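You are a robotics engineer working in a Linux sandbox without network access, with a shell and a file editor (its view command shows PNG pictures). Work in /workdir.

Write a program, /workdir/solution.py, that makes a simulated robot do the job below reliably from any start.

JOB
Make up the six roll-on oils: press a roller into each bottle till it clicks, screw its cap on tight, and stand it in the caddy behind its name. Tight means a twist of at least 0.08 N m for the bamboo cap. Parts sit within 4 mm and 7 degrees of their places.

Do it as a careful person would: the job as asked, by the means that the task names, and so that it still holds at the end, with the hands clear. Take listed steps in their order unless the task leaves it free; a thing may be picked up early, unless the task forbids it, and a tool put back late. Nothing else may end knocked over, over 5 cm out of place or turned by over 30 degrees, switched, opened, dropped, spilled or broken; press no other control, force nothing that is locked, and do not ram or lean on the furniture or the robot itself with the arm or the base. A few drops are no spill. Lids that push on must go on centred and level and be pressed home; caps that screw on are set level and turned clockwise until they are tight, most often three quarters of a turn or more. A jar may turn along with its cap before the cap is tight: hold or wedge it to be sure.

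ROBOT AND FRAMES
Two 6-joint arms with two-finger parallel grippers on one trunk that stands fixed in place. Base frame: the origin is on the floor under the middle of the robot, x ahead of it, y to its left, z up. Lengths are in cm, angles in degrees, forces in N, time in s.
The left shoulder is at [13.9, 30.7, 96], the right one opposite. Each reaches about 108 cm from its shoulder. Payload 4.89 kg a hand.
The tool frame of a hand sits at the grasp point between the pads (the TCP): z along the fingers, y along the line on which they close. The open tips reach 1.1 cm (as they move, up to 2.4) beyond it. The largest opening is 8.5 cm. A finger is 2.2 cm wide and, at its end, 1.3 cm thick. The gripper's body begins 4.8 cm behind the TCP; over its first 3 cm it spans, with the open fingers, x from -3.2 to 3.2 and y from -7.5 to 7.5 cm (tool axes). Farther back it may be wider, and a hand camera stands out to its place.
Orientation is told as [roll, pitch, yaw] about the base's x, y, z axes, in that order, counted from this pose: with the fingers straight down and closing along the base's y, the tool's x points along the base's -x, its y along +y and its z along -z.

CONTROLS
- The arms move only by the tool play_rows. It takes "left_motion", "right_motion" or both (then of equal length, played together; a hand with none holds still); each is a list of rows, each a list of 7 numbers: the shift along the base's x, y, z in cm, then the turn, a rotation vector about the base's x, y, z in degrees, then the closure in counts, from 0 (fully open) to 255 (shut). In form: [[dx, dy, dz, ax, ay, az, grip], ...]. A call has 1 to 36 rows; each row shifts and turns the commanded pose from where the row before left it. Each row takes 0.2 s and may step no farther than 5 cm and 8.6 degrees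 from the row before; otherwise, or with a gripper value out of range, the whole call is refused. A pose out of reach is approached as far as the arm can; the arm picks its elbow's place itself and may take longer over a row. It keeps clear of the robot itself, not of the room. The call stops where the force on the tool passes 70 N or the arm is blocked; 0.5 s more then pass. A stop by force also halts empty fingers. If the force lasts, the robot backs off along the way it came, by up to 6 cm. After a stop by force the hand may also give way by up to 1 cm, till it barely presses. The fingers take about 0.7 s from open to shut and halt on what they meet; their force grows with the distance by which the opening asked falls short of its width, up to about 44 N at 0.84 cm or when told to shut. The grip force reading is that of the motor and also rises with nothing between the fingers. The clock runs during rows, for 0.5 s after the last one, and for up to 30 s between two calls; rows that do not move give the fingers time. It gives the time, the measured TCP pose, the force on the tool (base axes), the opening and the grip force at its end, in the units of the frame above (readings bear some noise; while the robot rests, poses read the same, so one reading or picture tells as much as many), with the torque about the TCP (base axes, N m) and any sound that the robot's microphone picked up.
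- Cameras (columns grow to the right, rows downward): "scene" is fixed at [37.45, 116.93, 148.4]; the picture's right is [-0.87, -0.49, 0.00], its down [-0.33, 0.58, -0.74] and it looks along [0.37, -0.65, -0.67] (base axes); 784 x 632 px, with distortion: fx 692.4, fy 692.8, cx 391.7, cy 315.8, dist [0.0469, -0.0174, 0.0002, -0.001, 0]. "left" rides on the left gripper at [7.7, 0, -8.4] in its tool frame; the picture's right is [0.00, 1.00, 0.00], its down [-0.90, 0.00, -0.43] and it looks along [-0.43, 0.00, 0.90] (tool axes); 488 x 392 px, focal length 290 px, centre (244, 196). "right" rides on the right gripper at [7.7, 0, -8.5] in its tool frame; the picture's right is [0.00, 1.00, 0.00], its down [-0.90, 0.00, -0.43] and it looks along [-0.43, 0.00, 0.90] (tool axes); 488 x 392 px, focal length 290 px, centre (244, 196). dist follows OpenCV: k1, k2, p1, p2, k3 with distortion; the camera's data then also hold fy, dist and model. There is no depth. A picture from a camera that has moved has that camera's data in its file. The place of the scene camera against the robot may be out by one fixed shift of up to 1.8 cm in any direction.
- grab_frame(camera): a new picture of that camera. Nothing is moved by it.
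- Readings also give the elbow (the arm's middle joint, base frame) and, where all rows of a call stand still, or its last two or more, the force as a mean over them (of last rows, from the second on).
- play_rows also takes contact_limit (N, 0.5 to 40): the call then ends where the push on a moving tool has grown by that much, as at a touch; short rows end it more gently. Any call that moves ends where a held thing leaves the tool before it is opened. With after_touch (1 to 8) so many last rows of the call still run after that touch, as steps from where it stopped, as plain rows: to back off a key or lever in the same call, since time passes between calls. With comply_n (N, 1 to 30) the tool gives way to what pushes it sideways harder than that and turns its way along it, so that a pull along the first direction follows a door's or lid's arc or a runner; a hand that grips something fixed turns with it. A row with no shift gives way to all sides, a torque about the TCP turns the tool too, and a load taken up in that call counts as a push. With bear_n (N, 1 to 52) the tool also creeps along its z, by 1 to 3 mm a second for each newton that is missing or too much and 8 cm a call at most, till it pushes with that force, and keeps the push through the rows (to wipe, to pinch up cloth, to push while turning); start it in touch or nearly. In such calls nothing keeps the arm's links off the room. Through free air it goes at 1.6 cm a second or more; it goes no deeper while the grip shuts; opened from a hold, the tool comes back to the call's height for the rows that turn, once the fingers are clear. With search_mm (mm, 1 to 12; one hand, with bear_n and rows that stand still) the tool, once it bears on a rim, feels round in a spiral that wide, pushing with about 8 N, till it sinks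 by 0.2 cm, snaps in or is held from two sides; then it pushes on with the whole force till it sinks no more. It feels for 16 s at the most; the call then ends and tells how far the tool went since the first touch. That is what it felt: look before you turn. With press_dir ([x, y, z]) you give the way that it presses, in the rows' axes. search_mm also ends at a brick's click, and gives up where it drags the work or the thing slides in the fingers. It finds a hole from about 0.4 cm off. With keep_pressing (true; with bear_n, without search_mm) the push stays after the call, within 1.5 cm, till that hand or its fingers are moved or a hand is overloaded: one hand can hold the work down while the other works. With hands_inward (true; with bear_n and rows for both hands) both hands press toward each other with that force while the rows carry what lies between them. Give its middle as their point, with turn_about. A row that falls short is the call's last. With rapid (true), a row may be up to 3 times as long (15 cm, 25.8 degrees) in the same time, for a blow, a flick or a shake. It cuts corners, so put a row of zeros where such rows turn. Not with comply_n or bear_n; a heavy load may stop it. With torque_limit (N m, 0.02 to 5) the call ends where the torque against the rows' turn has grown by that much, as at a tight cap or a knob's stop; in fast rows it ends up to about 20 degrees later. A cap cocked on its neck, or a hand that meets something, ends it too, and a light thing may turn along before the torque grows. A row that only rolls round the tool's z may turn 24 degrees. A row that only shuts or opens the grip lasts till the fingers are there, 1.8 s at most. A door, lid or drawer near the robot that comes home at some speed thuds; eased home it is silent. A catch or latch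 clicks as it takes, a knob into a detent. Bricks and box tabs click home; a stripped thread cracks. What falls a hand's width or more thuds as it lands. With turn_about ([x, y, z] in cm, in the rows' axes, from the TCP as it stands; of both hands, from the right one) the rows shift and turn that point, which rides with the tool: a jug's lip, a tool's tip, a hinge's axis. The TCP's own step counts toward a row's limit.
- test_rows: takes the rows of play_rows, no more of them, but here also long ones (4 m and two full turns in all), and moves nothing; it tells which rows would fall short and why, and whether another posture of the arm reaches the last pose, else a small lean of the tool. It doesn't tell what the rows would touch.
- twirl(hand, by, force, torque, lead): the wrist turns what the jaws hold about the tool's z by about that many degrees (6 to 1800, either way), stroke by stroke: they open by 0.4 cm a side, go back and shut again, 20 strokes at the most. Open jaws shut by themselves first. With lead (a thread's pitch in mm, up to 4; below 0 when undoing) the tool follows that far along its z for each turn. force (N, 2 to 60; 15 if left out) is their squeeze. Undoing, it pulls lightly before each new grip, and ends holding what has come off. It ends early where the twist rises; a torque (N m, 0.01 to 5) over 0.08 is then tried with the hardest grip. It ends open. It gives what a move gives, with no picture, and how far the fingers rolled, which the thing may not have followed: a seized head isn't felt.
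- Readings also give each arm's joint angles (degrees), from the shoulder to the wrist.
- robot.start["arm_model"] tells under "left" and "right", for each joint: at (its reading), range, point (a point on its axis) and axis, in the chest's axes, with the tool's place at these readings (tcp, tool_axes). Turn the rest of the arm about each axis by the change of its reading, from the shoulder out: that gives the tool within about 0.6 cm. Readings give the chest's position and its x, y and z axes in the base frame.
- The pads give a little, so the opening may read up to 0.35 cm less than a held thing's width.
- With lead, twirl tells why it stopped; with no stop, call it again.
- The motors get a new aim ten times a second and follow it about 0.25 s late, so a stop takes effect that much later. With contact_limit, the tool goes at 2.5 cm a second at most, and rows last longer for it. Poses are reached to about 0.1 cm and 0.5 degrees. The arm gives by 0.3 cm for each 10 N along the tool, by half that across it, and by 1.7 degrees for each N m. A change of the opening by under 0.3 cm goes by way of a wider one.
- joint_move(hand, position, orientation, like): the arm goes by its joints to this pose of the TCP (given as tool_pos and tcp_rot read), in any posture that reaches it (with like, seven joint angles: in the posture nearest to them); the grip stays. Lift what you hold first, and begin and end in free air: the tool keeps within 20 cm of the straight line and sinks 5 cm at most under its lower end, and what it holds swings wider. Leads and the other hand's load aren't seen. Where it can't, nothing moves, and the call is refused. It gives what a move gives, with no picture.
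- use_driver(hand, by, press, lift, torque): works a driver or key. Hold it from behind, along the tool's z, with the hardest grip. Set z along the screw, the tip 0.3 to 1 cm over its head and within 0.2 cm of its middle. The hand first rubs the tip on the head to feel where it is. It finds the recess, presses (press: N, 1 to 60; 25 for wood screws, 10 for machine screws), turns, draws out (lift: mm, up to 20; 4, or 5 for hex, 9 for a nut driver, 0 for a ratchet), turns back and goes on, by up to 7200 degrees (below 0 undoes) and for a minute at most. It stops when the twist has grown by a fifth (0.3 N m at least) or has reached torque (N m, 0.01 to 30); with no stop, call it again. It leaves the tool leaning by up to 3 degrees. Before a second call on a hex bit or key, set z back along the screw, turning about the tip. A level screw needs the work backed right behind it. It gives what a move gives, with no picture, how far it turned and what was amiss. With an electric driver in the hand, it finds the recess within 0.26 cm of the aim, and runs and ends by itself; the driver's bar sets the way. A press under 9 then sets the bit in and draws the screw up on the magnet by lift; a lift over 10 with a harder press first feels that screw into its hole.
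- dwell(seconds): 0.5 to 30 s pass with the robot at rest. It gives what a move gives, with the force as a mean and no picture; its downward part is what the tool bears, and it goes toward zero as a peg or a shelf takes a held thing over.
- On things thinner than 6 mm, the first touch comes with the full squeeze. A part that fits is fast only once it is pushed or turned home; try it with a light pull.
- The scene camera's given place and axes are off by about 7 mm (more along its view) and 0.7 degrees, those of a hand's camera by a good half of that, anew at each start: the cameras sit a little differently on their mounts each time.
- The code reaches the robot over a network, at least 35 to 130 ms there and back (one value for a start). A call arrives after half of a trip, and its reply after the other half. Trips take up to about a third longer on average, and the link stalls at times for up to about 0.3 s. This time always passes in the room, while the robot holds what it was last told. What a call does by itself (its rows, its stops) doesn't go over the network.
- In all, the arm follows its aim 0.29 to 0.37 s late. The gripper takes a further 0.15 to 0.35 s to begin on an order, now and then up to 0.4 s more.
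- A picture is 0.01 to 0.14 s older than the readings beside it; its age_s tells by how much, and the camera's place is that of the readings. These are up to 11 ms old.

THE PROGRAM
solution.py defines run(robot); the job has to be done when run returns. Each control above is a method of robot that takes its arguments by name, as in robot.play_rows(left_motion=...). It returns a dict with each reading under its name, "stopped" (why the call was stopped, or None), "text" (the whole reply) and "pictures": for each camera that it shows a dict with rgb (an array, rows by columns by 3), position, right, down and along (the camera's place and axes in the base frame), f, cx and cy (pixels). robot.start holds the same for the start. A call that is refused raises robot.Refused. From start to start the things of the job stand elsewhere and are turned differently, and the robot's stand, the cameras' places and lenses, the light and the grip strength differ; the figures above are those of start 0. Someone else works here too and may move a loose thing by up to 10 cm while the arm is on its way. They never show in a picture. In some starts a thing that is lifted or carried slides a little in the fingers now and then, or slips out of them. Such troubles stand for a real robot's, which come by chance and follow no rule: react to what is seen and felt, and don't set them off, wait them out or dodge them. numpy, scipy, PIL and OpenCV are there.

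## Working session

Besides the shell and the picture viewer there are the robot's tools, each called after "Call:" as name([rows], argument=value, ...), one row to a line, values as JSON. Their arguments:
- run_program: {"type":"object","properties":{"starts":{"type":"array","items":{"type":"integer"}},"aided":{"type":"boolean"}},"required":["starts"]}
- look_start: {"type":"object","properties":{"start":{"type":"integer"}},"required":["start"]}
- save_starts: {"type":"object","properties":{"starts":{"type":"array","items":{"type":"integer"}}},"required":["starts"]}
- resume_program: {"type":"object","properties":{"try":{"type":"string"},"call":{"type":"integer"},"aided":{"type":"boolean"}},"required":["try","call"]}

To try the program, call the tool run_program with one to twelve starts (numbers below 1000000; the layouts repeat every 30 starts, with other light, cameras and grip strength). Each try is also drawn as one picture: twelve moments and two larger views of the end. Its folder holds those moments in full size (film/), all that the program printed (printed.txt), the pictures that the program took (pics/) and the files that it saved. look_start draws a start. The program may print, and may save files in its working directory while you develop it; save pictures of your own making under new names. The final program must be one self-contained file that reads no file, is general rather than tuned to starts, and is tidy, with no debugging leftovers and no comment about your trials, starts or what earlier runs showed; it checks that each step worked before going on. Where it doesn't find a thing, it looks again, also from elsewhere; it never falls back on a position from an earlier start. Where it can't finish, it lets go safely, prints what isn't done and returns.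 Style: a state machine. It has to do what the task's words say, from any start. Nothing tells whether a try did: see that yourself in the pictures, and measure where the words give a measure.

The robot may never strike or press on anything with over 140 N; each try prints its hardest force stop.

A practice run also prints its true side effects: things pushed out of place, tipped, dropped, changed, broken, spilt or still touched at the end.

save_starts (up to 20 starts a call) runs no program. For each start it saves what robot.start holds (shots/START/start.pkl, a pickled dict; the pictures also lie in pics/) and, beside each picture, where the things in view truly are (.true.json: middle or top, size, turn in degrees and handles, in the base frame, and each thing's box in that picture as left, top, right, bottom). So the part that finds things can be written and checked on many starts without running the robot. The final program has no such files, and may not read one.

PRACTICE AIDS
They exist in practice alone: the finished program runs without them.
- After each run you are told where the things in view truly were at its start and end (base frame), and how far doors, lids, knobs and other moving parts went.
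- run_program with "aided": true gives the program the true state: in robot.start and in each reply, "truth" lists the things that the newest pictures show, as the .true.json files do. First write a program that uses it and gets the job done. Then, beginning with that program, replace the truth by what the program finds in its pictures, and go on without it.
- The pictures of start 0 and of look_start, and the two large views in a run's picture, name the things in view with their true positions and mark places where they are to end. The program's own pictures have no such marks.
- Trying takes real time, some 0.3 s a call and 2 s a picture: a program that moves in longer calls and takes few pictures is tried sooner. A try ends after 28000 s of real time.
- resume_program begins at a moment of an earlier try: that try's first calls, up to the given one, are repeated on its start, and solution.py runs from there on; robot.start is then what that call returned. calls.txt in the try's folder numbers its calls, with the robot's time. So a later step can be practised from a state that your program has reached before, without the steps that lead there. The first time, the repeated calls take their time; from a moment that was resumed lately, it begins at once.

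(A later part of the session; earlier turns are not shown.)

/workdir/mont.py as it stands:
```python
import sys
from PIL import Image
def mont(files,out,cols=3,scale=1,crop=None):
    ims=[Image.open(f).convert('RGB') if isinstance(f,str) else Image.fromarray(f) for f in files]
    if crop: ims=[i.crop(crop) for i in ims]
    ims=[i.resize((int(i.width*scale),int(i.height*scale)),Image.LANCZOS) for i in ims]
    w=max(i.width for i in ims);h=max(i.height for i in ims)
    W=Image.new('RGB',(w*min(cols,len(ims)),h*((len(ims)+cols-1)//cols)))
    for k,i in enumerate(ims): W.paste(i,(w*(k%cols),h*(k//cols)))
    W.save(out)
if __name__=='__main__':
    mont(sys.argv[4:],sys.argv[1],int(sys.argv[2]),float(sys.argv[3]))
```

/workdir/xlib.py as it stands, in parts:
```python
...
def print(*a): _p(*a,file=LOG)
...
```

Call:
run_program(starts=[1,2,3,4,5,6], aided=true)

```text
start 1: the program ran to its end; ended at 201 s after 155 calls; force stops 0; side effects: none; picture: runs/007_start1/film.png
truly, at the start (base frame, cm): walnut oil caddy middle [93.2, 49.8, 75.6], turned -89.0 degrees; red roll-on bottle middle [83.0, 38.3, 77.7], turned -101.0 degrees; orange roll-on bottle middle [75.3, 69.3, 77.7], turned -91.0 degrees; yellow roll-on bottle middle [76.4, 43.0, 77.7], turned 74.0 degrees; green roll-on bottle middle [75.5, 35.8, 77.7], turned -84.0 degrees; blue roll-on bottle middle [73.6, 49.6, 77.7], turned -78.0 degrees; purple roll-on bottle middle [72.1, 56.0, 77.7], turned -49.0 degrees; roller insert middle [91.7, 71.8, 75.1], turned -22.0 degrees; bamboo cap middle [70.0, 39.4, 75.6], turned -72.0 degrees; roller insert middle [68.3, 60.4, 75.1], turned -44.0 degrees; bamboo cap middle [68.7, 29.7, 75.6], turned -54.0 degrees; roller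 insert middle [81.1, 51.2, 75.1], turned 96.0 degrees; bamboo cap middle [74.7, 13.1, 75.6], turned 104.0 degrees; roller insert middle [66.1, 87.7, 75.1], turned 47.0 degrees; bamboo cap middle [77.8, 30.3, 75.6], turned -63.0 degrees; roller insert middle [87.5, 74.2, 75.1], turned -26.0 degrees
truly, at the end (base frame, cm): walnut oil caddy middle [93.2, 49.8, 75.6], turned -89.0 degrees; red roll-on bottle middle [82.9, 38.3, 77.7], turned -101.0 degrees; orange roll-on bottle middle [75.2, 69.3, 77.7], turned -91.0 degrees; yellow roll-on bottle middle [76.5, 43.1, 77.7], turned 74.0 degrees; green roll-on bottle middle [75.5, 35.8, 77.7], turned -84.0 degrees; blue roll-on bottle middle [73.6, 49.6, 77.7], turned -78.0 degrees; purple roll-on bottle middle [72.1, 56.0, 77.7], turned -49.0 degrees; roller insert middle [91.7, 71.8, 75.1], turned -22.0 degrees; bamboo cap middle [70.0, 39.5, 75.6], turned -74.0 degrees; roller insert middle [68.3, 60.4, 75.1], turned -44.0 degrees; bamboo cap middle [68.6, 29.7, 75.6], turned -54.0 degrees; roller insert middle [81.3, 51.1, 75.1], turned 95.0 degrees; bamboo cap middle [74.8, 13.0, 75.6], turned 103.0 degrees; roller insert middle [66.1, 87.6, 75.1], turned 47.0 degrees; bamboo cap middle [77.8, 30.3, 75.6], turned -63.0 degrees; roller insert middle [87.5, 74.2, 75.1], turned -26.0 degrees
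real 175.0485143661499

start 2: the program ran to its end; ended at 176 s after 140 calls; force stops 0; side effects: none; picture: runs/007_start2/film.png
truly, at the start (base frame, cm): walnut oil caddy middle [93.1, 49.0, 75.6], turned -106.0 degrees; red roll-on bottle middle [79.4, 56.6, 77.7], turned -61.0 degrees; orange roll-on bottle middle [66.2, 64.6, 77.7], turned 147.0 degrees; yellow roll-on bottle middle [78.4, 43.8, 77.7], turned 108.0 degrees; green roll-on bottle middle [76.6, 37.3, 77.7], turned -55.0 degrees; blue roll-on bottle middle [73.1, 65.5, 77.7], turned -98.0 degrees; purple roll-on bottle middle [78.8, 63.8, 77.7], turned -83.0 degrees; roller insert middle [86.9, 74.7, 75.1], turned -60.0 degrees; bamboo cap middle [67.3, 34.4, 75.6], turned -71.0 degrees; roller insert middle [87.8, 84.9, 75.1], turned -128.0 degrees; bamboo cap middle [66.0, 26.6, 75.6], turned -125.0 degrees; roller insert middle [69.2, 52.1, 75.1], turned -52.0 degrees; bamboo cap middle [68.6, 16.6, 75.6], turned -61.0 degrees; roller insert middle [64.4, 51.8, 75.1], turned 20.0 degrees; bamboo cap middle [75.4, 28.1, 75.6], turned -91.0 degrees; roller insert middle [92.3, 74.8, 75.1], turned -119.0 degrees
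truly, at the end (base frame, cm): walnut oil caddy middle [93.1, 49.0, 75.6], turned -106.0 degrees; red roll-on bottle middle [79.6, 56.5, 77.7], turned -61.0 degrees; orange roll-on bottle middle [66.0, 64.5, 77.7], turned 147.0 degrees; yellow roll-on bottle middle [78.5, 44.0, 77.7], turned 108.0 degrees; green roll-on bottle middle [76.6, 37.3, 77.7], turned -55.0 degrees; blue roll-on bottle middle [73.1, 65.5, 77.7], turned -98.0 degrees; purple roll-on bottle middle [78.8, 63.8, 77.7], turned -83.0 degrees; roller insert middle [86.9, 74.7, 75.1], turned -60.0 degrees; bamboo cap middle [67.2, 34.3, 75.6], turned -71.0 degrees; roller insert middle [87.8, 84.9, 75.1], turned -128.0 degrees; bamboo cap middle [66.0, 26.6, 75.6], turned -125.0 degrees; roller insert middle [69.2, 52.1, 75.1], turned -52.0 degrees; bamboo cap middle [68.6, 16.6, 75.6], turned -61.0 degrees; roller insert middle [64.4, 51.8, 75.1], turned 21.0 degrees; bamboo cap middle [75.6, 28.2, 75.6], turned -90.0 degrees; roller insert middle [92.3, 74.8, 75.1], turned -119.0 degrees
real 156.1095814704895

start 3: the program ran to its end; ended at 193 s after 155 calls; force stops 0; side effects: none; picture: runs/007_start3/film.png
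truly, at the start (base frame, cm): walnut oil caddy middle [87.1, 50.1, 75.6], turned -90.0 degrees; red roll-on bottle middle [78.5, 52.6, 77.7], turned -69.0 degrees; orange roll-on bottle middle [71.0, 61.9, 77.7], turned -126.0 degrees; yellow roll-on bottle middle [79.3, 41.2, 77.7], turned 106.0 degrees; green roll-on bottle middle [73.1, 43.2, 77.7], turned -120.0 degrees; blue roll-on bottle middle [66.7, 47.2, 77.7], turned -133.0 degrees; purple roll-on bottle middle [86.0, 71.3, 77.7], turned -17.0 degrees; roller insert middle [73.9, 56.9, 75.1], turned -123.0 degrees; bamboo cap middle [68.5, 30.3, 75.6], turned -25.0 degrees; roller insert middle [95.2, 52.7, 75.1], turned -177.0 degrees; bamboo cap middle [85.5, 18.3, 75.6], turned 175.0 degrees; roller insert middle [66.6, 73.0, 75.1], turned -103.0 degrees; bamboo cap middle [71.8, 15.7, 75.6], turned -79.0 degrees; roller insert middle [97.4, 73.5, 75.1], turned 63.0 degrees; bamboo cap middle [77.3, 30.8, 75.6], turned -114.0 degrees; roller insert middle [71.5, 51.5, 75.1], turned -13.0 degrees
truly, at the end (base frame, cm): walnut oil caddy middle [87.1, 50.1, 75.6], turned -90.0 degrees; red roll-on bottle middle [78.5, 52.6, 77.7], turned -69.0 degrees; orange roll-on bottle middle [71.0, 61.9, 77.7], turned -126.0 degrees; yellow roll-on bottle middle [79.3, 41.2, 77.7], turned 106.0 degrees; green roll-on bottle middle [74.8, 47.0, 75.3], turned 159.0 degrees; blue roll-on bottle middle [67.0, 47.2, 77.7], turned -133.0 degrees; purple roll-on bottle middle [86.0, 71.3, 77.7], turned -17.0 degrees; roller insert middle [74.0, 57.1, 75.1], turned -96.0 degrees; bamboo cap middle [68.5, 30.2, 75.6], turned -25.0 degrees; roller insert middle [95.2, 52.7, 75.1], turned -177.0 degrees; bamboo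 cap middle [85.5, 18.3, 75.6], turned 175.0 degrees; roller insert middle [66.7, 72.7, 75.1], turned -103.0 degrees; bamboo cap middle [71.7, 15.7, 75.6], turned -79.0 degrees; roller insert middle [97.4, 73.5, 75.1], turned 63.0 degrees; bamboo cap middle [77.4, 30.9, 75.6], turned -114.0 degrees; roller insert middle [71.5, 51.5, 75.1], turned -13.0 degrees
real 163.86590671539307

start 4: the program ran to its end; ended at 197 s after 155 calls; force stops 0; side effects: none; picture: runs/007_start4/film.png
truly, at the start (base frame, cm): walnut oil caddy middle [93.0, 50.8, 75.6], turned -92.0 degrees; red roll-on bottle middle [80.7, 51.7, 77.7], turned -30.0 degrees; orange roll-on bottle middle [64.6, 60.9, 77.7], turned -104.0 degrees; yellow roll-on bottle middle [83.1, 46.6, 77.7], turned -60.0 degrees; green roll-on bottle middle [66.9, 48.7, 77.7], turned -91.0 degrees; blue roll-on bottle middle [69.5, 61.9, 77.7], turned -118.0 degrees; purple roll-on bottle middle [72.8, 48.1, 77.7], turned -106.0 degrees; roller insert middle [85.4, 59.5, 75.1], turned 103.0 degrees; bamboo cap middle [82.8, 37.1, 75.6], turned -71.0 degrees; roller insert middle [70.6, 53.3, 75.1], turned -150.0 degrees; bamboo cap middle [73.3, 25.2, 75.6], turned -55.0 degrees; roller insert middle [70.7, 67.9, 75.1], turned 151.0 degrees; bamboo cap middle [66.9, 20.5, 75.6], turned -76.0 degrees; roller insert middle [80.4, 93.3, 75.1], turned 3.0 degrees; bamboo cap middle [71.4, 41.6, 75.6], turned 45.0 degrees; roller insert middle [81.9, 64.9, 75.1], turned -132.0 degrees
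truly, at the end (base frame, cm): walnut oil caddy middle [93.0, 50.8, 75.6], turned -92.0 degrees; red roll-on bottle middle [80.6, 51.9, 77.7], turned -30.0 degrees; orange roll-on bottle middle [64.6, 60.9, 77.7], turned -104.0 degrees; yellow roll-on bottle middle [83.1, 46.6, 77.7], turned -60.0 degrees; green roll-on bottle middle [66.8, 48.6, 77.7], turned -91.0 degrees; blue roll-on bottle middle [69.5, 61.9, 77.7], turned -118.0 degrees; purple roll-on bottle middle [72.8, 48.3, 77.7], turned -106.0 degrees; roller insert middle [85.4, 59.5, 75.1], turned 103.0 degrees; bamboo cap middle [82.8, 37.1, 75.6], turned -72.0 degrees; roller insert middle [70.7, 53.2, 75.1], turned -150.0 degrees; bamboo cap middle [73.5, 25.2, 75.6], turned -56.0 degrees; roller insert middle [70.8, 68.0, 75.1], turned 152.0 degrees; bamboo cap middle [66.9, 20.7, 75.6], turned -74.0 degrees; roller insert middle [80.4, 93.3, 75.1], turned 3.0 degrees; bamboo cap middle [71.4, 41.6, 75.6], turned 45.0 degrees; roller insert middle [81.7, 64.9, 75.1], turned -132.0 degrees
real 175.04703617095947

start 5: the program ran to its end; ended at 213 s after 155 calls; force stops 1, the hardest at 70 N; side effects: none; picture: runs/007_start5/film.png
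truly, at the start (base frame, cm): walnut oil caddy middle [91.2, 52.3, 75.6], turned -80.0 degrees; red roll-on bottle middle [76.4, 53.9, 77.7], turned -161.0 degrees; orange roll-on bottle middle [64.7, 52.9, 77.7], turned -103.0 degrees; yellow roll-on bottle middle [74.4, 42.6, 77.7], turned -52.0 degrees; green roll-on bottle middle [63.9, 48.0, 77.7], turned -71.0 degrees; blue roll-on bottle middle [70.7, 57.4, 77.7], turned -98.0 degrees; purple roll-on bottle middle [77.7, 59.5, 77.7], turned -103.0 degrees; roller insert middle [63.6, 61.4, 75.1], turned -174.0 degrees; bamboo cap middle [67.9, 41.7, 75.6], turned -105.0 degrees; roller insert middle [74.2, 95.5, 75.1], turned -43.0 degrees; bamboo cap middle [71.3, 24.2, 75.6], turned -94.0 degrees; roller insert middle [63.3, 73.9, 75.1], turned -34.0 degrees; bamboo cap middle [85.3, 12.6, 75.6], turned -57.0 degrees; roller insert middle [82.6, 92.6, 75.1], turned -8.0 degrees; bamboo cap middle [75.8, 36.0, 75.6], turned -146.0 degrees; roller insert middle [77.8, 71.3, 76.1], turned 95.0 degrees
truly, at the end (base frame, cm): walnut oil caddy middle [91.2, 52.3, 75.6], turned -80.0 degrees; red roll-on bottle middle [76.3, 54.0, 77.7], turned -158.0 degrees; orange roll-on bottle middle [64.7, 52.9, 77.7], turned -103.0 degrees; yellow roll-on bottle middle [74.6, 42.7, 77.7], turned -49.0 degrees; green roll-on bottle middle [63.9, 48.0, 77.7], turned -71.0 degrees; blue roll-on bottle middle [70.9, 57.3, 77.7], turned -98.0 degrees; purple roll-on bottle middle [77.7, 59.5, 77.7], turned -103.0 degrees; roller insert middle [63.6, 61.3, 75.1], turned -174.0 degrees; bamboo cap middle [67.8, 41.7, 75.6], turned -98.0 degrees; roller insert middle [74.2, 95.5, 75.1], turned -43.0 degrees; bamboo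 cap middle [71.5, 24.4, 75.6], turned -95.0 degrees; roller insert middle [63.3, 74.0, 75.1], turned -37.0 degrees; bamboo cap middle [85.3, 12.6, 75.6], turned -57.0 degrees; roller insert middle [82.6, 92.6, 75.1], turned -8.0 degrees; bamboo cap middle [75.5, 36.2, 75.6], turned -149.0 degrees; roller insert middle [77.6, 70.9, 76.5], turned 95.0 degrees
real 192.53190922737122

start 6: the program ran to its end; ended at 200 s after 155 calls; force stops 0; side effects: none; picture: runs/007_start6/film.png
truly, at the start (base frame, cm): walnut oil caddy middle [90.8, 51.4, 75.6], turned -80.0 degrees; red roll-on bottle middle [75.9, 46.5, 77.7], turned -78.0 degrees; orange roll-on bottle middle [69.9, 65.6, 77.7], turned 32.0 degrees; yellow roll-on bottle middle [77.4, 36.8, 77.7], turned -37.0 degrees; green roll-on bottle middle [70.4, 37.9, 77.7], turned -110.0 degrees; blue roll-on bottle middle [68.7, 46.8, 77.7], turned -116.0 degrees; purple roll-on bottle middle [80.6, 51.6, 77.7], turned -68.0 degrees; roller insert middle [90.1, 75.5, 75.1], turned -153.0 degrees; bamboo cap middle [69.5, 33.0, 75.6], turned -102.0 degrees; roller insert middle [80.5, 62.4, 75.1], turned -139.0 degrees; bamboo cap middle [65.3, 27.2, 75.6], turned -98.0 degrees; roller insert middle [76.2, 92.9, 75.1], turned -145.0 degrees; bamboo cap middle [83.6, 20.0, 75.6], turned -24.0 degrees; roller insert middle [73.9, 50.5, 75.1], turned -14.0 degrees; bamboo cap middle [83.2, 26.3, 75.6], turned -74.0 degrees; roller insert middle [74.5, 62.1, 75.1], turned 39.0 degrees
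truly, at the end (base frame, cm): walnut oil caddy middle [90.8, 51.4, 75.6], turned -80.0 degrees; red roll-on bottle middle [75.9, 46.5, 77.7], turned -78.0 degrees; orange roll-on bottle middle [69.9, 65.6, 77.7], turned 32.0 degrees; yellow roll-on bottle middle [77.6, 36.9, 77.7], turned -37.0 degrees; green roll-on bottle middle [70.4, 37.9, 77.7], turned -110.0 degrees; blue roll-on bottle middle [68.7, 46.8, 77.7], turned -116.0 degrees; purple roll-on bottle middle [80.6, 51.7, 77.7], turned -68.0 degrees; roller insert middle [90.1, 75.5, 75.1], turned -153.0 degrees; bamboo cap middle [69.5, 33.0, 75.6], turned -102.0 degrees; roller insert middle [80.5, 62.4, 75.1], turned -139.0 degrees; bamboo cap middle [65.2, 27.1, 75.6], turned -98.0 degrees; roller insert middle [76.2, 92.9, 75.1], turned -145.0 degrees; bamboo cap middle [83.8, 20.1, 75.6], turned -24.0 degrees; roller insert middle [73.9, 50.3, 75.1], turned -13.0 degrees; bamboo cap middle [83.3, 26.4, 75.6], turned -73.0 degrees; roller insert middle [74.7, 61.8, 75.1], turned 39.0 degrees
real 175.09704899787903
```

```bash
cd /workdir; for d in $(ls -d runs/* | tail -6); do echo $d; grep -h "MOVED\|heard\|left the\|slip" $d/log.txt | cut -c1-250; grep REL $d/log.txt | awk '{$1="";print}' | paste - - - | sed 's/gripped//; s/[a-z]* carried/|/; s/[a-z]* back/|/; s/\[[0-9.]*, [0-9.]*, [0-9.]*\]//g' | cut -c1-150; done
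```

```text
runs/007_start1
 bottle  [0.16 0.01 3.04] 0  2.54	 | [ 0.16 -0.01 3.05] 0  2.54	 | [0.05 0.01 3.04] 0  2.54
 bottle  [ 0.08 -0.01 2.98] 2  2.6	 | [0.1 0.05 2.96] 1  2.6	 | [0.07 0.05 2.96] 1  2.6
 bottle  [-0.07 0.02 3.1 ] 1  2.61	 | [-0.04 0.1 3.11] 1  2.61	 | [-0.15 -0.02 3.1 ] 1  2.61
 cap  [-0.03 -0.03 1.95] 0  2.57	 | [-0.07 0.01 2.04] 0  2.57	 | [-0.02 -0.03 2.03] 0  2.57
 cap  [ 0.1 -0.06 2.06] 0  2.61	 | [ 0.09 -0.02 2.11] 0  2.61	 | [0.16 0.04 2.11] 0  2.61
 cap  [-0.24 0.05 2.22] 1  2.57	 | [-0.21 0.01 2.21] 0  2.57	 | [-0.26 -0.02 2.28] 0  2.57
 roller  [-0.11 0.02 2.62] 0  1.51	 | [-0.14 0.02 2.61] 0  1.51	 | [-0.13 0.06 2.52] 0  1.51
 roller  [-0.05 0.01 2.09] 0  1.55	 | [-0.01 -0.05 2.1 ] 0  1.55	 | [ 0.02 -0.01 2.06] 0  1.55
 roller  [0.01 0.04 2.27] 1  1.49	 | [-0.05 0.03 2.2 ] 1  1.49	 | [-0.03 -0.01 2.28] 1  1.49
runs/007_start2
 bottle  [-0.1 0.03 2.93] 1  2.62	 | [-0.07 0.04 2.98] 1  2.62	 | [-0.09 0. 2.97] 1  2.62
 bottle  [ 0.08 -0.04 2.88] 1  2.61	 | [0.04 0.01 2.84] 1  2.61	 | [0.1 0.04 2.89] 1  2.61
 bottle  [ 0.09 -0.02 2.93] 1  2.57	 | [0.05 0.05 2.99] 1  2.57	 | [0.07 0.04 2.93] 0  2.57
 cap  [-0.02 -0.02 2.08] 0  2.51	 | [ 0.03 -0. 2.16] 0  2.51	 | [-0.05 0.02 2.07] 0  2.51
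 cap  [-0.06 0.02 2.26] 1  2.56	 | [-0.13 -0.04 2.3 ] 1  2.56	 | [-0.04 -0. 2.27] 1  2.56
 cap  [-0.06 -0.05 2.09] 0  2.6	 | [-0.08 0.03 2.13] 0  2.6	 | [0.01 0.02 2.12] 0  2.6
 roller  [ 0.11 -0.02 2.43] 0  1.47	 | [ 0.11 -0.01 2.39] 0  1.47	 | [0.13 0.06 2.4 ] 0  1.47
 roller  [ 0.08 -0.05 1.95] 1  1.47	 | [0.1 0.01 1.93] 1  1.47	 | [ 0.1 -0.01 1.96] 1  1.47
runs/007_start3
 t 53.7 left [73.2, 43.09, 90.68] [0.1, -0.1, -18.0] F [0.1, 0.0, 0.7] T [0.01, -0.03, 0.01] w 0.0 33.5 ['stopped in row 1 (left hand): the held thing left the tool; the commanded pose is now the measured one']
 bottle  [-0.13 -0.02 2.93] 0  2.55	 | [-0.14 0.04 2.88] 0  2.55	 | [-0.12 -0.01 2.86] 0  2.55
 bottle  [ 0.22 -0.06 2.82] 0  2.54	 | [ 0.25 4.22 15.39] 90  0.0	 | [ 0.08 4.13 15.64] 90  0.0
 bottle  [-0.11 -0.08 3.06] 2  2.63	 | [-0.11 -0.02 3.1 ] 2  2.6	 | [-0.14 -0.06 2.99] 2  2.6
 cap  [-0.1 -0.06 1.95] 0  2.61	 | [-0.12 0.06 1.91] 0  2.61	 | [-0.07 -0.01 1.95] 0  2.61
 cap  [0.11 0.02 2.01] 0  2.6	 | [0.15 0.01 1.99] 0  2.6	 | [ 0.08 -0.01 2. ] 0  2.6
 cap  [-0.1 0.03 2.27] 0  2.6	 | [-0.08 0.07 2.28] 0  2.6	 | [-0.08 0.05 2.32] 0  2.6
 roller  [-0.2 0.03 2.55] 2  1.54	 | [-0.2 0.02 2.51] 2  1.54	 | [-0.24 -0.04 2.51] 2  1.54
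 roller  [ 0.12 -0.03 2.07] 0  1.51	 | [0.07 0.03 2.08] 0  1.51	 | [0.09 0.01 2.05] 0  1.51
 roller  [-0. 0.01 2.32] 1  1.53	 | [ 0.02 -0.02 2.27] 1  1.53	 | [-0.01 0.06 2.33] 1  1.53
runs/007_start4
 bottle  [0.11 0.03 2.76] 0  2.55	 | [0.08 0.04 2.75] 0  2.55	 | [ 0.15 -0.06 2.71] 0  2.55
 bottle  [0.11 0.03 2.85] 0  2.58	 | [ 0.08 -0.04 2.85] 0  2.58	 | [ 0.16 -0. 2.8 ] 0  2.58
 bottle  [ 0.09 -0.02 2.87] 0  2.55	 | [ 0.11 -0.03 2.8 ] 0  2.55	 | [ 0.14 -0.04 2.84] 0  2.55
 cap  [-0.2 0.03 1.94] 0  2.56	 | [-0.23 -0.05 1.97] 0  2.56	 | [-0.18 -0.03 1.94] 0  2.56
 cap  [ 0.11 -0. 2.11] 0  2.6	 | [ 0.05 -0.03 2.14] 0  2.6	 | [ 0.11 -0.02 2.12] 0  2.6
 cap  [-0.14 0.01 2.12] 1  2.56	 | [-0.12 -0. 2.14] 1  2.56	 | [-0.1 0.03 2.14] 1  2.56
 roller  [-0.07 0. 2.43] 0  1.48	 | [-0.01 0.04 2.37] 0  1.48	 | [0.01 0.03 2.48] 0  1.48
 roller  [-0.12 -0.02 2.35] 0  1.51	 | [-0.09 -0.05 2.32] 0  1.51	 | [-0.2 0.02 2.36] 0  1.51
 roller  [-0.19 0. 2.2 ] 2  1.52	 | [-0.14 -0.01 2.19] 2  1.52	 | [-0.16 -0.04 2.12] 2  1.52
runs/007_start5
 t 76.6 left [76.45, 53.86, 91.09] [-0.1, 0.2, 76.9] F [-0.2, 0.1, 0.2] T [-0.01, -0.02, 0.01] w 0.02 28.6 ['stopped in row 3 (left hand): the held thing left the tool; the commanded pose is now the measured one']
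 bottle  [-0.07 -0.06 3.02] 2  2.62	 | [-0.12 -0.05 2.96] 2  2.62	 | [-0.04 0.03 3.05] 2  2.62
 bottle  [-0.37 -0.03 2.84] 0  2.55	 | [-0.4 -0. 2.8] 1  2.55	 | [-0.36 -0.05 2.83] 1  2.55
 bottle  [ 0.03 -0. 2.95] 0  2.55	 | [-24.08 7.88 13.38] 0  0.02	 | [-0.39 0.31 13.18] 0  0.02
 cap  [0.08 0.03 1.68] 0  2.54	 | [0.04 0.06 1.75] 0  2.54	 | [0.03 0.02 1.73] 0  2.54
 cap  [ 0.24 -0.01 3.28] 0  2.56	 | [0.28 0. 3.38] 0  2.56	 | [ 0.26 -0. 3.36] 0  2.56
 cap  [ 0.23 -0.02 2.09] 0  2.57	 | [0.26 0. 2.11] 0  2.56	 | [ 0.32 -0. 2.09] 0  2.56
 roller  [ 0.15 -0.01 2.19] 0  1.52	 | [0.21 0.03 2.13] 0  1.52	 | [ 0.15 -0.08 2.29] 0  1.52
 roller  [-0.11 -0.04 2.11] 0  1.54	 | [-0.14 0.04 2.09] 0  1.54	 | [-0.21 0.02 2.08] 0  1.54
 roller  [-0.39 0. 2.3 ] 1  1.56	 | [-0.32 -0.05 2.31] 1  1.56	 | [-0.31 -0.04 2.27] 1  1.56
runs/007_start6
 bottle  [-0.09 0.04 3.01] 0  2.58	 | [-0.04 -0.03 3.03] 0  2.58	 | [-0.08 0. 3. ] 0  2.58
 bottle  [-0.08 0.02 2.95] 0  2.55	 | [0.01 0. 2.9 ] 0  2.55	 | [-0.06 -0.06 3. ] 0  2.55
 bottle  [-0.13 0.05 3.04] 2  2.6	 | [-0.09 0.05 3.02] 2  2.6	 | [-0.01 -0.01 2.97] 2  2.6
 cap  [0.15 0.02 2.15] 0  2.6	 | [ 0.12 -0.02 2.18] 0  2.6	 | [0.23 0.04 2.18] 0  2.6
 cap  [-0.09 -0.04 2.36] 0  2.59	 | [ 0.01 -0.04 2.43] 0  2.59	 | [-0.12 -0.01 2.37] 0  2.59
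 cap  [ 0.24 -0.02 2.04] 0  2.53	 | [0.23 0.02 2.06] 0  2.53	 | [0.17 0.02 2.1 ] 0  2.53
 roller  [-0.3 0.04 2.26] 1  1.53	 | [-0.28 0.02 2.27] 1  1.53	 | [-0.21 -0.03 2.22] 1  1.53
 roller  [-0.06 0. 2.38] 1  1.47	 | [-0.03 0. 2.31] 1  1.47	 | [-0.14 -0.01 2.3 ] 1  1.47
 roller  [ 0.06 -0.03 2.42] 0  1.48	 | [0.04 0.03 2.37] 0  1.48	 | [0.08 0.01 2.42] 0  1.48
```

```bash
cd /workdir; grep -B3 -A3 "70 N\|blocked\|passed" runs/007_start5/log.txt | cut -c1-250 | head -12; echo; head -48 runs/007_start1/log.txt | cut -c1-110 | grep -v "^ t\|REL\|jaw"; grep -A22 "===== green" runs/007_start3/log.txt | cut -c1-140| grep "^ t\|jaw" | head -8
```

```text
same [77.8, 71.3, 76.1]
 t 176.5 left [77.67, 71.22, 87.96] [0.2, -0.1, 89.5] F [0.9, -0.4, 1.0] T [0.01, 0.0, -0.01] w 3.15 0.1 []
     err 0 [-0.13 -0.08 -0.04]
 t 178.0 left [77.73, 71.08, 78.18] [0.2, -0.1, 89.5] F [0.7, 0.0, 0.3] T [0.0, 0.04, -0.02] w 3.15 0.0 ['stops so far: 1, the hardest at 70 N', 'stopped in row 5 (left hand): the force on the tool passed its limit at 70 N (the readings are from afte
jaw t 179.4 left [77.76, 71.09, 78.21] [0.1, -0.1, 89.5] F [0.7, 0.2, 2.0] T [0.0, -0.07, 0.04] w 1.54 37.4 ['stops so far: 1, the hardest at 70 N']
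REL roller gripped [-0.11 -0.04  2.11] 0 [77.8, 71.2, 76.1] 1.54
 t 181.1 left [77.77, 71.14, 90.99] [0.4, 0.3, 89.5] F [0.5, 0.9, 0.6] T [0.0, 0.01, -0.04] w 1.54 37.0 ['stops so far: 1, the hardest at 70 N']
     err 0 [-0.03 -0.16 -0.01]
 t 183.3 left [79.75, 46.47, 90.99] [0.3, 0.2, 89.5] F [-0.1, 0.3, -0.4] T [0.0, -0.05, -0.02] w 1.54 36.9 ['stops so far: 1, the hardest at 70 N']
     err 0 [-0.05  0.17 -0.01]
REL roller carried [-0.14  0.04  2.09] 0 [79.7, 46.6, 88.9] 1.54
 t 185.6 left [77.93, 71.3, 90.98] [0.2, 0.2, 89.5] F [0.8, 0.3, 0.4] T [-0.02, 0.01, -0.01] w 1.54 36.6 ['stops so far: 1, the hardest at 70 N']

     err 0 [0.16 0.39 0.01]
     err 2 [ 0.16  0.   -0.12]
     err 0 [ 0.26 -0.02  0.21]
     err 2 [0.01 0.15 0.07]
     err 0 [0.21 0.19 0.06]
     err 2 [0.14 0.11 0.15]
     err 0 [0.25 0.08 0.09]
     err 2 [ 0.22  0.08 -0.05]
     err 0 [ 0.16  0.07 -0.1 ]
     err 2 [0.12 0.18 0.08]
===== orange roll-on bottle [75.3 69.3 77.7]
     err 1 [-0.02  0.13  0.  ]
same [75.3, 69.3, 77.7]
     err 0 [-0.03  0.12  0.02]
     err 2 [0.11 0.12 0.01]
     err 0 [-0.01 -0.05  0.05]
     err 0 [ 0.    0.03 -0.05]
     err 0 [ 0.04  0.14 -0.16]
     err 0 [ 0.11  0.1  -0.07]
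     err 0 [ 0.14  0.02 -0.06]
===== red roll-on bottle [83.  38.3 77.7]
     err 1 [ 0.02 -0.16 -0.1 ]
same [83.0, 38.3, 77.7]
 t 46.9 left [73.34, 43.16, 87.79] [0.0, -0.2, -18.0] F [-0.5, 0.0, 0.4] T [-0.01, -0.02, -0.02] w 4.24 0.0 []
 t 48.0 left [73.35, 43.14, 87.78] [0.0, -0.1, -18.0] F [0.6, 0.5, -1.1] T [0.0, -0.01, 0.03] w 4.24 0.1 []
 t 49.5 left [73.25, 43.05, 80.5] [0.0, -0.1, -18.0] F [-0.1, -0.6, 0.2] T [-0.01, 0.0, 0.0] w 4.24 0.0 []
jaw t 51.5 left [73.22, 43.09, 80.52] [0.0, -0.2, -18.0] F [-0.5, -0.6, 0.9] T [-0.05, -0.03, 0.01] w 2.54 42.4 []
 t 52.9 left [73.17, 43.07, 90.63] [0.0, -0.2, -18.0] F [0.0, -0.3, 0.6] T [0.01, 0.02, -0.02] w 0.0 34.1 []
 t 53.7 left [73.2, 43.09, 90.68] [0.1, -0.1, -18.0] F [0.1, 0.0, 0.7] T [0.01, -0.03, 0.01] w 0.0 33.5 ['stopped in row 1 (left hand): the 
 t 54.7 left [73.07, 43.26, 90.94] [0.0, -0.1, -18.0] F [0.1, 0.6, -0.5] T [0.02, -0.02, 0.04] w 0.0 33.5 []
 t 56.1 left [73.22, 43.2, 81.53] [0.0, -0.1, -18.0] F [-0.6, -0.8, -0.3] T [0.03, 0.01, -0.01] w 0.0 33.6 []
```

```bash
cd /workdir; cat > recs.py <<'E'
import pickle,cv2,numpy as np,glob
def load(d):
    R=pickle.load(open(d+'/recs.pkl','rb'))
    for r in R: r['pic']['rgb']=cv2.imdecode(r['png'],1)
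    return R
E
python3 -c "
import recs,mont
R=recs.load('runs/007_start3')
print(R[0]['read'].keys(), R[0]['pic'])
mont.mont([r['pic']['rgb'] for r in R[:10]]+[R[16]['pic']['rgb'],R[17]['pic']['rgb']],'v/a.png',4,.8)"
```

```text
dict_keys(['stopped', 'taken']) {'position': array([ 64.05,  20.19, 112.48]), 'right': array([4.0e-04, 1.0e+00, 1.5e-03]), 'down': array([ 0.9033, -0.001 ,  0.4291]), 'along': array([ 0.4291,  0.0012, -0.9033]), 'f': 290.1, 'cx': 244.0, 'cy': 196.0, 'age_s': 0.04, 'rgb': array([[[ 72,  75,  77],
        [ 74,  77,  79],
        [ 75,  78,  79],
        ...,
        [104, 101, 100],
        [105, 102, 101],
        [105, 102, 100]],

       [[ 75,  79,  79],
        [ 74,  78,  78],
        [ 77,  80,  80],
        ...,
        [106, 102, 102],
        [104, 101, 100],
        [105, 103, 101]],

       [[ 76,  80,  81],
        [ 77,  80,  81],
        [ 77,  80,  81],
        ...,
        [107, 104, 103],
        [104, 103, 101],
        [104, 103, 101]],

       ...,

       [[  6,   5,   4],
        [  7,   5,   5],
        [  7,   5,   5],
        ...,
        [  6,   5,   3],
        [  5,   4,   3],
        [  6,   4,   4]],

       [[  6,   4,   4],
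        [  7,   5,   5],
        [  6,   4,   4],
        ...,
        [  5,   4,   2],
        [  6,   5,   3],
        [  6,   5,   4]],

       [[  6,   4,   5],
        [  6,   4,   4],
        [  8,   5,   4],
        ...,
        [  6,   4,   3],
        [  6,   5,   3],
        [  5,   4,   3]]], shape=(392, 488, 3), dtype=uint8)}
```

View /workdir/v/a.png

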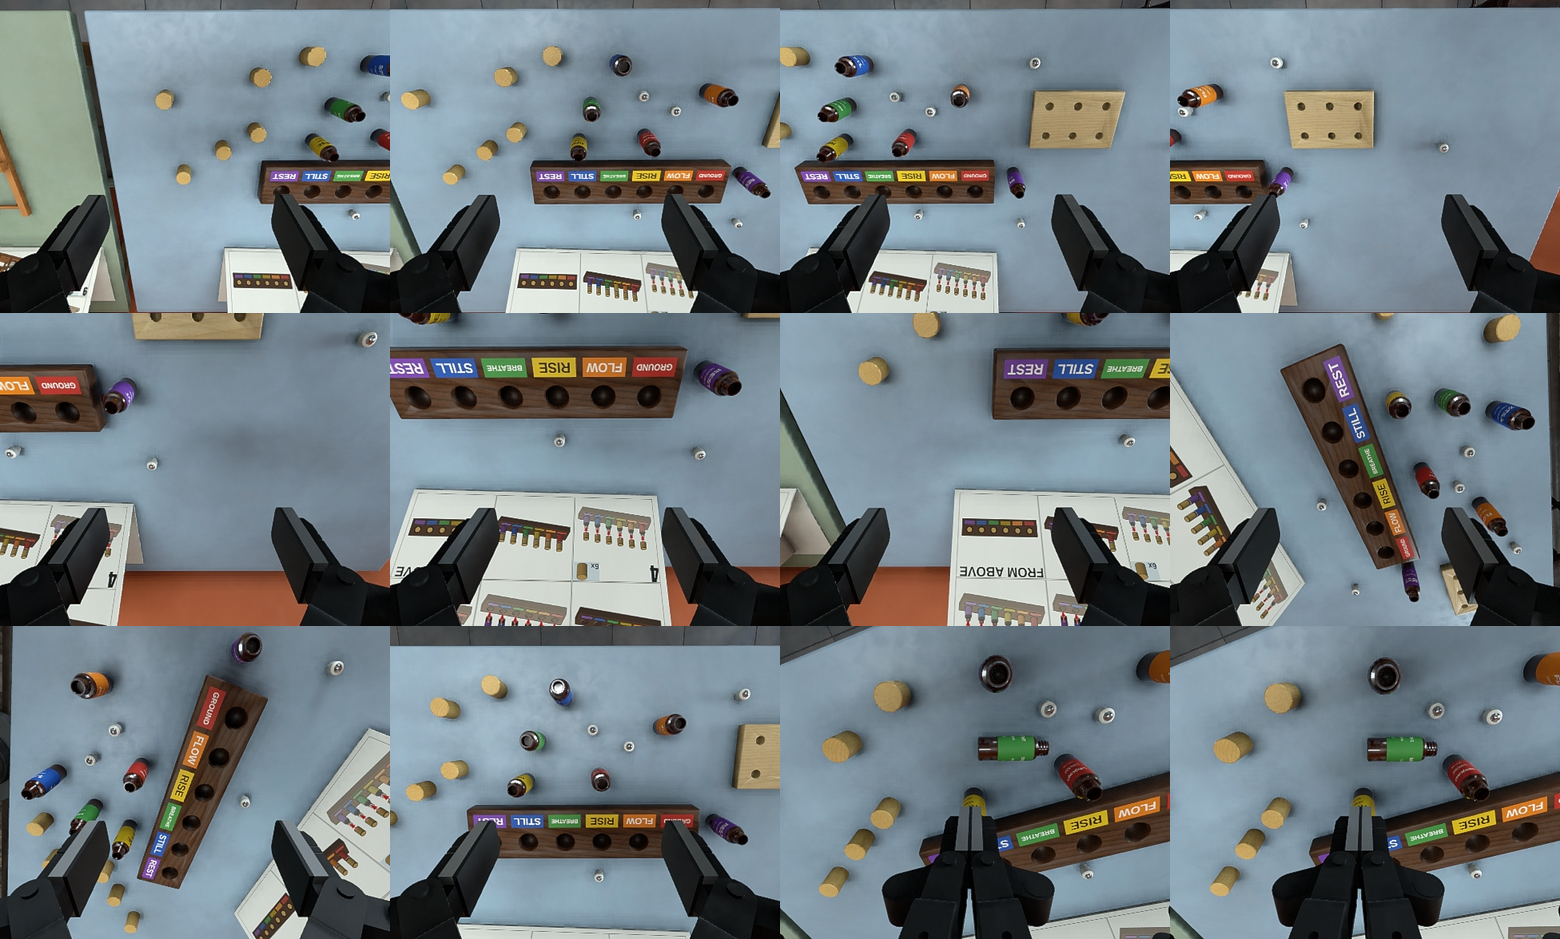

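```bash
cd /workdir
cat > cal.py <<'E'
import numpy as np, cv2, recs, time, sys
from scipy.optimize import least_squares
from scipy.spatial.transform import Rotation as Rot
np.set_printoptions(precision=2,suppress=True,linewidth=150)
def frame(p):
    A=np.array([p['right'],p['down'],p['along']]).T
    u,_,v=np.linalg.svd(A); return np.array(p['position'],float),u@v
def calibrate(pics,verbose=False):
    sift=cv2.SIFT_create(contrastThreshold=.02)
    F=[]
    for p in pics:
        g=cv2.cvtColor(p['rgb'],cv2.COLOR_RGB2GRAY)
        m=np.full(g.shape,255,np.uint8); m[235:,:160]=0; m[235:,328:]=0; m[370:]=0
        k,d=sift.detectAndCompute(g,m)
        uv=np.array([x.pt for x in k])+OFF
        F.append((np.c_[(uv-[p['cx'],p['cy']])/p['f'],np.ones(len(uv))],d))
    fr=[frame(p) for p in pics]; C=np.array([f[0] for f in fr]); R=np.array([f[1] for f in fr])
    I,J,A,B=[],[],[],[]
    bf=cv2.BFMatcher()
    for i in range(len(pics)):
        for j in range(i):
            for m,n in bf.knnMatch(F[i][1],F[j][1],k=2):
                if m.distance<.75*n.distance:
                    I.append(i);J.append(j);A.append(F[i][0][m.queryIdx]);B.append(F[j][0][m.trainIdx])
    I,J,A,B=map(np.array,(I,J,A,B))
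    def res(x,pts=False):
        Rc=R@Rot.from_rotvec(x[3:6]/57.3).as_matrix(); Cc=C+R@x[:3]
        a=np.einsum('nij,nj->ni',Rc[I],A); b=np.einsum('nij,nj->ni',Rc[J],B); t=Cc[J]-Cc[I]
        na=np.einsum('nij,ni->nj',Rc[I],np.cross(t,b)); nb=np.einsum('nij,ni->nj',Rc[J],np.cross(t,a))
        e=(a*np.cross(t,b)).sum(1)/np.sqrt((na[:,:2]**2+nb[:,:2]**2).sum(1))*290
        if pts:
            n=np.cross(a,b); s=(np.cross(t,b)*n).sum(1)/(n*n).sum(1); return e,Cc[I]+s[:,None]*a,s
        return e
    x=np.zeros(6)
    e,P,s=res(x,True); keep=(np.abs(e)<12)&(s>8)&(s<150)
    I,J,A,B=I[keep],J[keep],A[keep],B[keep]
    for sc in (3,1,.4):
        r=least_squares(lambda x:np.r_[res(x),x*.5],x,loss='cauchy',f_scale=sc); x=r.x
    e,P,s=res(x,True); ok=np.abs(e)<1
    if verbose: print(len(e),ok.sum(),'med',np.median(np.abs(e)).round(2),x,'sd',np.sqrt(np.diag(np.linalg.inv(r.jac.T@r.jac)))*.3)
    return x,P[ok]
OFF=0.25
if __name__=='__main__':
  for OFF in (0.25,):
    for s in range(1,7):
        R=recs.load(f'runs/007_start{s}')
        t=time.time()
        x,P=calibrate([r['pic'] for r in R[:10]],True)
        x2,_=calibrate([r['pic'] for r in R if r['tag'].startswith(('over'))]+[r['pic'] for r in R[:10]],True)
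        c=[t for t in R[1]['truth'] if 'caddy' in t['name']][0]
        m=(np.abs(P[:,0]-c['centre'][0])<5)&(np.abs(P[:,1]-c['centre'][1])<12)&(np.abs(P[:,2]-77.2)<1)
        print('   caddy z',np.median(P[m,2]).round(2),m.sum(),round(time.time()-t,1))
E
python3 cal.py
```

```text
826 545 med 0.34 [0.05 0.13 0.28 0.33 0.36 0.17] sd [0.02 0.03 0.02 0.03 0.04 0.01]
1272 759 med 0.48 [0.04 0.16 0.26 0.36 0.37 0.18] sd [0.01 0.02 0.02 0.02 0.02 0.01]
   caddy z 77.15 321 2.6
890 624 med 0.25 [ 0.02 -0.15  0.3  -0.21  0.17 -0.1 ] sd [0.02 0.02 0.02 0.02 0.03 0.01]
1431 922 med 0.36 [ 0.05 -0.26  0.37 -0.32  0.14 -0.06] sd [0.01 0.02 0.01 0.02 0.02 0.01]
   caddy z 77.22 356 2.7
788 561 med 0.26 [ 0.31  0.07 -0.02 -0.06 -0.17  0.08] sd [0.01 0.02 0.02 0.03 0.02 0.01]
1425 944 med 0.34 [ 0.29  0.11 -0.04 -0.02 -0.16  0.1 ] sd [0.01 0.01 0.02 0.02 0.02 0.01]
   caddy z 77.17 318 2.5
465 292 med 0.42 [-0.01 -0.25  0.09 -0.2   0.07 -0.51] sd [0.03 0.03 0.03 0.03 0.05 0.02]
927 516 med 0.72 [-0.08 -0.24  0.07 -0.22  0.17 -0.46] sd [0.02 0.02 0.02 0.02 0.03 0.01]
   caddy z 77.05 160 2.4
766 525 med 0.36 [-0.03  0.29 -0.34  0.06  0.14 -0.12] sd [0.02 0.03 0.02 0.03 0.03 0.01]
1234 780 med 0.42 [-0.03  0.32 -0.35  0.09  0.13 -0.12] sd [0.01 0.02 0.02 0.02 0.02 0.01]
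   caddy z 77.25 281 2.6
1192 824 med 0.29 [-0.29  0.04 -0.73 -0.36  0.1   0.03] sd [0.02 0.02 0.02 0.02 0.02 0.01]
1970 1256 med 0.38 [-0.26  0.04 -0.73 -0.35  0.07  0.01] sd [0.01 0.01 0.01 0.01 0.02 0.01]
   caddy z 77.15 443 3.6
```

```bash
cd /workdir; cat > cal2.py <<'E'
from cal import *
def matches(pics):
    sift=cv2.SIFT_create(contrastThreshold=.02,enable_precise_upscale=True)
    F=[]
    for p in pics:
        g=cv2.cvtColor(p['rgb'],cv2.COLOR_RGB2GRAY)
        m=np.full(g.shape,255,np.uint8); m[235:,:160]=0; m[235:,328:]=0; m[370:]=0
        k,d=sift.detectAndCompute(g,m)
        uv=np.array([x.pt for x in k])+.5
        F.append(((uv-[p['cx'],p['cy']])/p['f'],d,np.array([x.size for x in k])))
    I,J,A,B,S=[],[],[],[],[]
    bf=cv2.BFMatcher()
    for i in range(len(pics)):
        for j in range(i):
            for m,n in bf.knnMatch(F[i][1],F[j][1],k=2):
                if m.distance<.75*n.distance:
                    I.append(i);J.append(j);A.append(F[i][0][m.queryIdx]);B.append(F[j][0][m.trainIdx]);S.append(F[i][2][m.queryIdx])
    return map(np.array,(I,J,A,B,S))
for s in range(1,7):
    RR=recs.load(f'runs/007_start{s}'); pics=[r['pic'] for r in RR[:10]]+[r['pic'] for r in RR if r['tag'].startswith(('over'))]
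    I,J,A,B,S=matches(pics)
    fr=[frame(p) for p in pics]; C=np.array([f[0] for f in fr]); R=np.array([f[1] for f in fr])
    def und(A,x): return np.c_[A*(1+x[6]/100+x[7]/100*(A*A).sum(1)[:,None]),np.ones(len(A))]
    def res(x,pts=False):
        Rc=R@Rot.from_rotvec(x[3:6]/57.3).as_matrix(); Cc=C+R@x[:3]
        if len(x)>8: Cc=Cc+x[8:].reshape(-1,3)
        a=np.einsum('nij,nj->ni',Rc[I],und(A,x)); b=np.einsum('nij,nj->ni',Rc[J],und(B,x)); t=Cc[J]-Cc[I]
        na=np.einsum('nij,ni->nj',Rc[I],np.cross(t,b)); nb=np.einsum('nij,ni->nj',Rc[J],np.cross(t,a))
        e=(a*np.cross(t,b)).sum(1)/np.sqrt((na[:,:2]**2+nb[:,:2]**2).sum(1))*290
        if pts:
            n=np.cross(a,b); s=(np.cross(t,b)*n).sum(1)/(n*n).sum(1); return e,Cc[I]+s[:,None]*a,s
        return e
    x=np.zeros(8)
    e,P,d=res(x,True); keep=(np.abs(e)<12)&(d>8)&(d<150)
    I,J,A,B,S=I[keep],J[keep],A[keep],B[keep],S[keep]
    for sc in (3,1,.4): x=least_squares(lambda x:np.r_[res(x),x*.5],x,loss='cauchy',f_scale=sc).x
    e=res(x);print(s,x,np.median(np.abs(e)).round(2),[np.median(np.abs(e[(S>a)&(S<=b)])).round(2) for a,b in((0,2.5),(2.5,4),(4,8),(8,99))])
    x=np.r_[x,np.zeros(3*len(pics))]
    x=least_squares(lambda x:np.r_[res(x),x[:8]*.5,x[8:]*4],x,loss='cauchy',f_scale=.4).x
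    print('  ',x[:8],np.median(np.abs(res(x))).round(2),np.linalg.norm(x[8:].reshape(-1,3),axis=1))
E
python3 cal2.py
```

```text
1 [ 0.05  0.15  0.26  0.33  0.36  0.17  0.03 -0.17] 0.54 [np.float64(0.99), np.float64(0.63), np.float64(0.32), np.float64(0.65)]
   [-0.08 -0.37 -0.67 -0.31  0.57  0.31 -4.07 -0.33] 0.4 [0.3  0.38 0.53 0.2  0.1  0.08 0.1  0.04 0.13 0.33 0.27 0.24 0.21 0.62 0.73 1.05 0.08 0.29 0.01]
2 [ 0.05 -0.26  0.23 -0.35  0.13 -0.07 -0.47  0.1 ] 0.35 [np.float64(0.45), np.float64(0.26), np.float64(0.32), np.float64(0.71)]
   [ 0.03 -0.49 -0.32 -0.63  0.07 -0.13 -2.9   0.3 ] 0.31 [0.55 0.22 0.26 0.19 0.06 0.02 0.06 0.01 0.1  0.2  0.29 0.19 0.32 0.05 0.34 0.27 0.19 0.22]
3 [ 0.3   0.12 -0.04  0.01 -0.17  0.09  0.   -0.12] 0.33 [np.float64(0.43), np.float64(0.29), np.float64(0.29), np.float64(0.41)]
   [ 0.23  0.02 -0.12 -0.06 -0.02  0.13 -0.76 -0.04] 0.29 [0.05 0.04 0.13 0.17 0.02 0.04 0.06 0.07 0.04 0.11 0.08 0.05 0.09 0.06 0.05 0.2  0.07 0.07 0.06]
4 [-0.06 -0.24  0.1  -0.21  0.14 -0.47  0.09 -0.17] 0.48 [np.float64(1.14), np.float64(0.41), np.float64(0.38), np.float64(0.5)]
   [-0.   -0.16 -0.09 -0.23  0.07 -0.48 -0.5  -0.19] 0.41 [0.02 0.11 0.08 0.06 0.04 0.03 0.18 0.08 0.01 0.03 0.07 0.11 0.05 0.07 0.18 0.02 0.05 0.22 0.12]
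5 [-0.    0.32 -0.32  0.1   0.09 -0.14  0.05  0.14] 0.38 [np.float64(0.69), np.float64(0.35), np.float64(0.28), np.float64(0.5)]
   [ 0.04  0.38 -0.43  0.18  0.01 -0.1  -0.27 -0.1 ] 0.35 [0.14 0.07 0.11 0.09 0.03 0.05 0.07 0.05 0.06 0.02 0.06 0.1  0.03 0.05 0.04 0.18 0.09 0.09 0.05]
6 [-0.27  0.05 -0.78 -0.36  0.07  0.01 -0.09 -0.08] 0.45 [np.float64(1.13), np.float64(0.34), np.float64(0.27), np.float64(0.69)]
   [-0.34  0.08 -0.79 -0.3   0.21  0.09 -0.16 -0.15] 0.39 [0.09 0.04 0.1  0.22 0.13 0.01 0.07 0.02 0.04 0.04 0.09 0.04 0.03 1.14 0.02 0.04 0.05 0.04 0.02]
```

```bash
cd /workdir; cat > geo.py <<'E'
from cal import *
import mont, pickle, os
def cam(p,x):
    C,R=frame(p); return C+R@x[:3],R@Rot.from_rotvec(x[3:6]/57.3).as_matrix()
def proj(p,x,P):
    C,R=cam(p,x); Q=(P-C)@R
    return Q[...,:2]/Q[...,2:]*p['f']+[p['cx']-.5,p['cy']-.5]
def ortho(p,x,c,yaw,z,L,W,res):
    u=np.array([np.cos(np.radians(yaw)),np.sin(np.radians(yaw)),0]); v=np.array([-u[1],u[0],0])
    a,b=np.meshgrid(np.arange(-L,L+1e-6,res),np.arange(W,-W-1e-6,-res))
    P=np.array([c[0],c[1],z])+a[...,None]*u+b[...,None]*v
    uv=proj(p,x,P).astype(np.float32)
    return cv2.remap(p['rgb'],uv[...,0],uv[...,1],cv2.INTER_CUBIC)
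def getcal(d):
    R=recs.load(d); f=d+'/cal.npy'
    if not os.path.exists(f): np.save(f,calibrate([r['pic'] for r in R if r['tag'].startswith(('over','survey'))])[0])
    return R,np.load(f)
if __name__=='__main__':
    out=[]
    for s in (3,6):
        R,x=getcal(f'runs/007_start{s}')
        c=[t for t in R[1]['truth'] if 'caddy' in t['name']][0]
        im=ortho(R[5]['pic'],x,c['centre'],c['yaw'],77.2,19,5,.025)
        im=(255*(im/255.)**.6).astype(np.uint8)
        for k in range(-19,20): im[:12 if k%5 else 30,int((k+19)*40)]=255
        for k in range(-5,6): im[min(400,int((5-k)*40)),:12 if k else 30]=255
        out.append(im)
    mont.mont(out,'v/a.png',1)
    for s in range(1,7):
        R,x=getcal(f'runs/007_start{s}')
        _,P=calibrate([r['pic'] for r in R[:10]])
        m=(P[:,0]>100)&(P[:,0]<125)&(P[:,2]>75)&(P[:,1]>20); Q=P[m]
        for _ in range(5):
            A=np.c_[Q[:,1]-50,Q[:,2]-74,np.ones(len(Q))]; co=np.linalg.lstsq(A,Q[:,0],rcond=None)[0]; e=np.abs(A@co-Q[:,0]); Q=Q[e<max(.3,np.percentile(e,75))]
        m=(P[:,0]<85)&(P[:,1]>68)&(P[:,1]<90)&(P[:,2]>74.5)&(P[:,2]<77)
        print(s,'card x=',co,len(Q),Q[:,1].min(),Q[:,1].max(),'board z',np.sort(P[m,2])[::3])
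E
python3 geo.py
```

```text
1 card x= [  0.08   0.51 106.95] 46 26.912182493803186 64.2965111604041 board z [75.61 75.92]
2 card x= [  0.02   0.59 107.01] 39 30.560188695677144 62.19778629697706 board z [75.3  75.82 75.89]
3 card x= [  0.04   0.46 106.15] 46 27.577109906386355 65.74411835769618 board z [74.55 75.4  75.64 75.67 75.72]
4 card x= [ -0.06   0.43 105.99] 26 42.577820343193885 77.87347302227059 board z [75.41 75.62]
5 card x= [  0.06   0.55 100.3 ] 58 40.82649870509432 78.31040757312633 board z [74.55 75.53 75.74 75.84 75.87 75.91]
6 card x= [  0.07   0.52 101.71] 129 29.2612290152482 65.2574909617247 board z [74.87 75.25 75.85]
```

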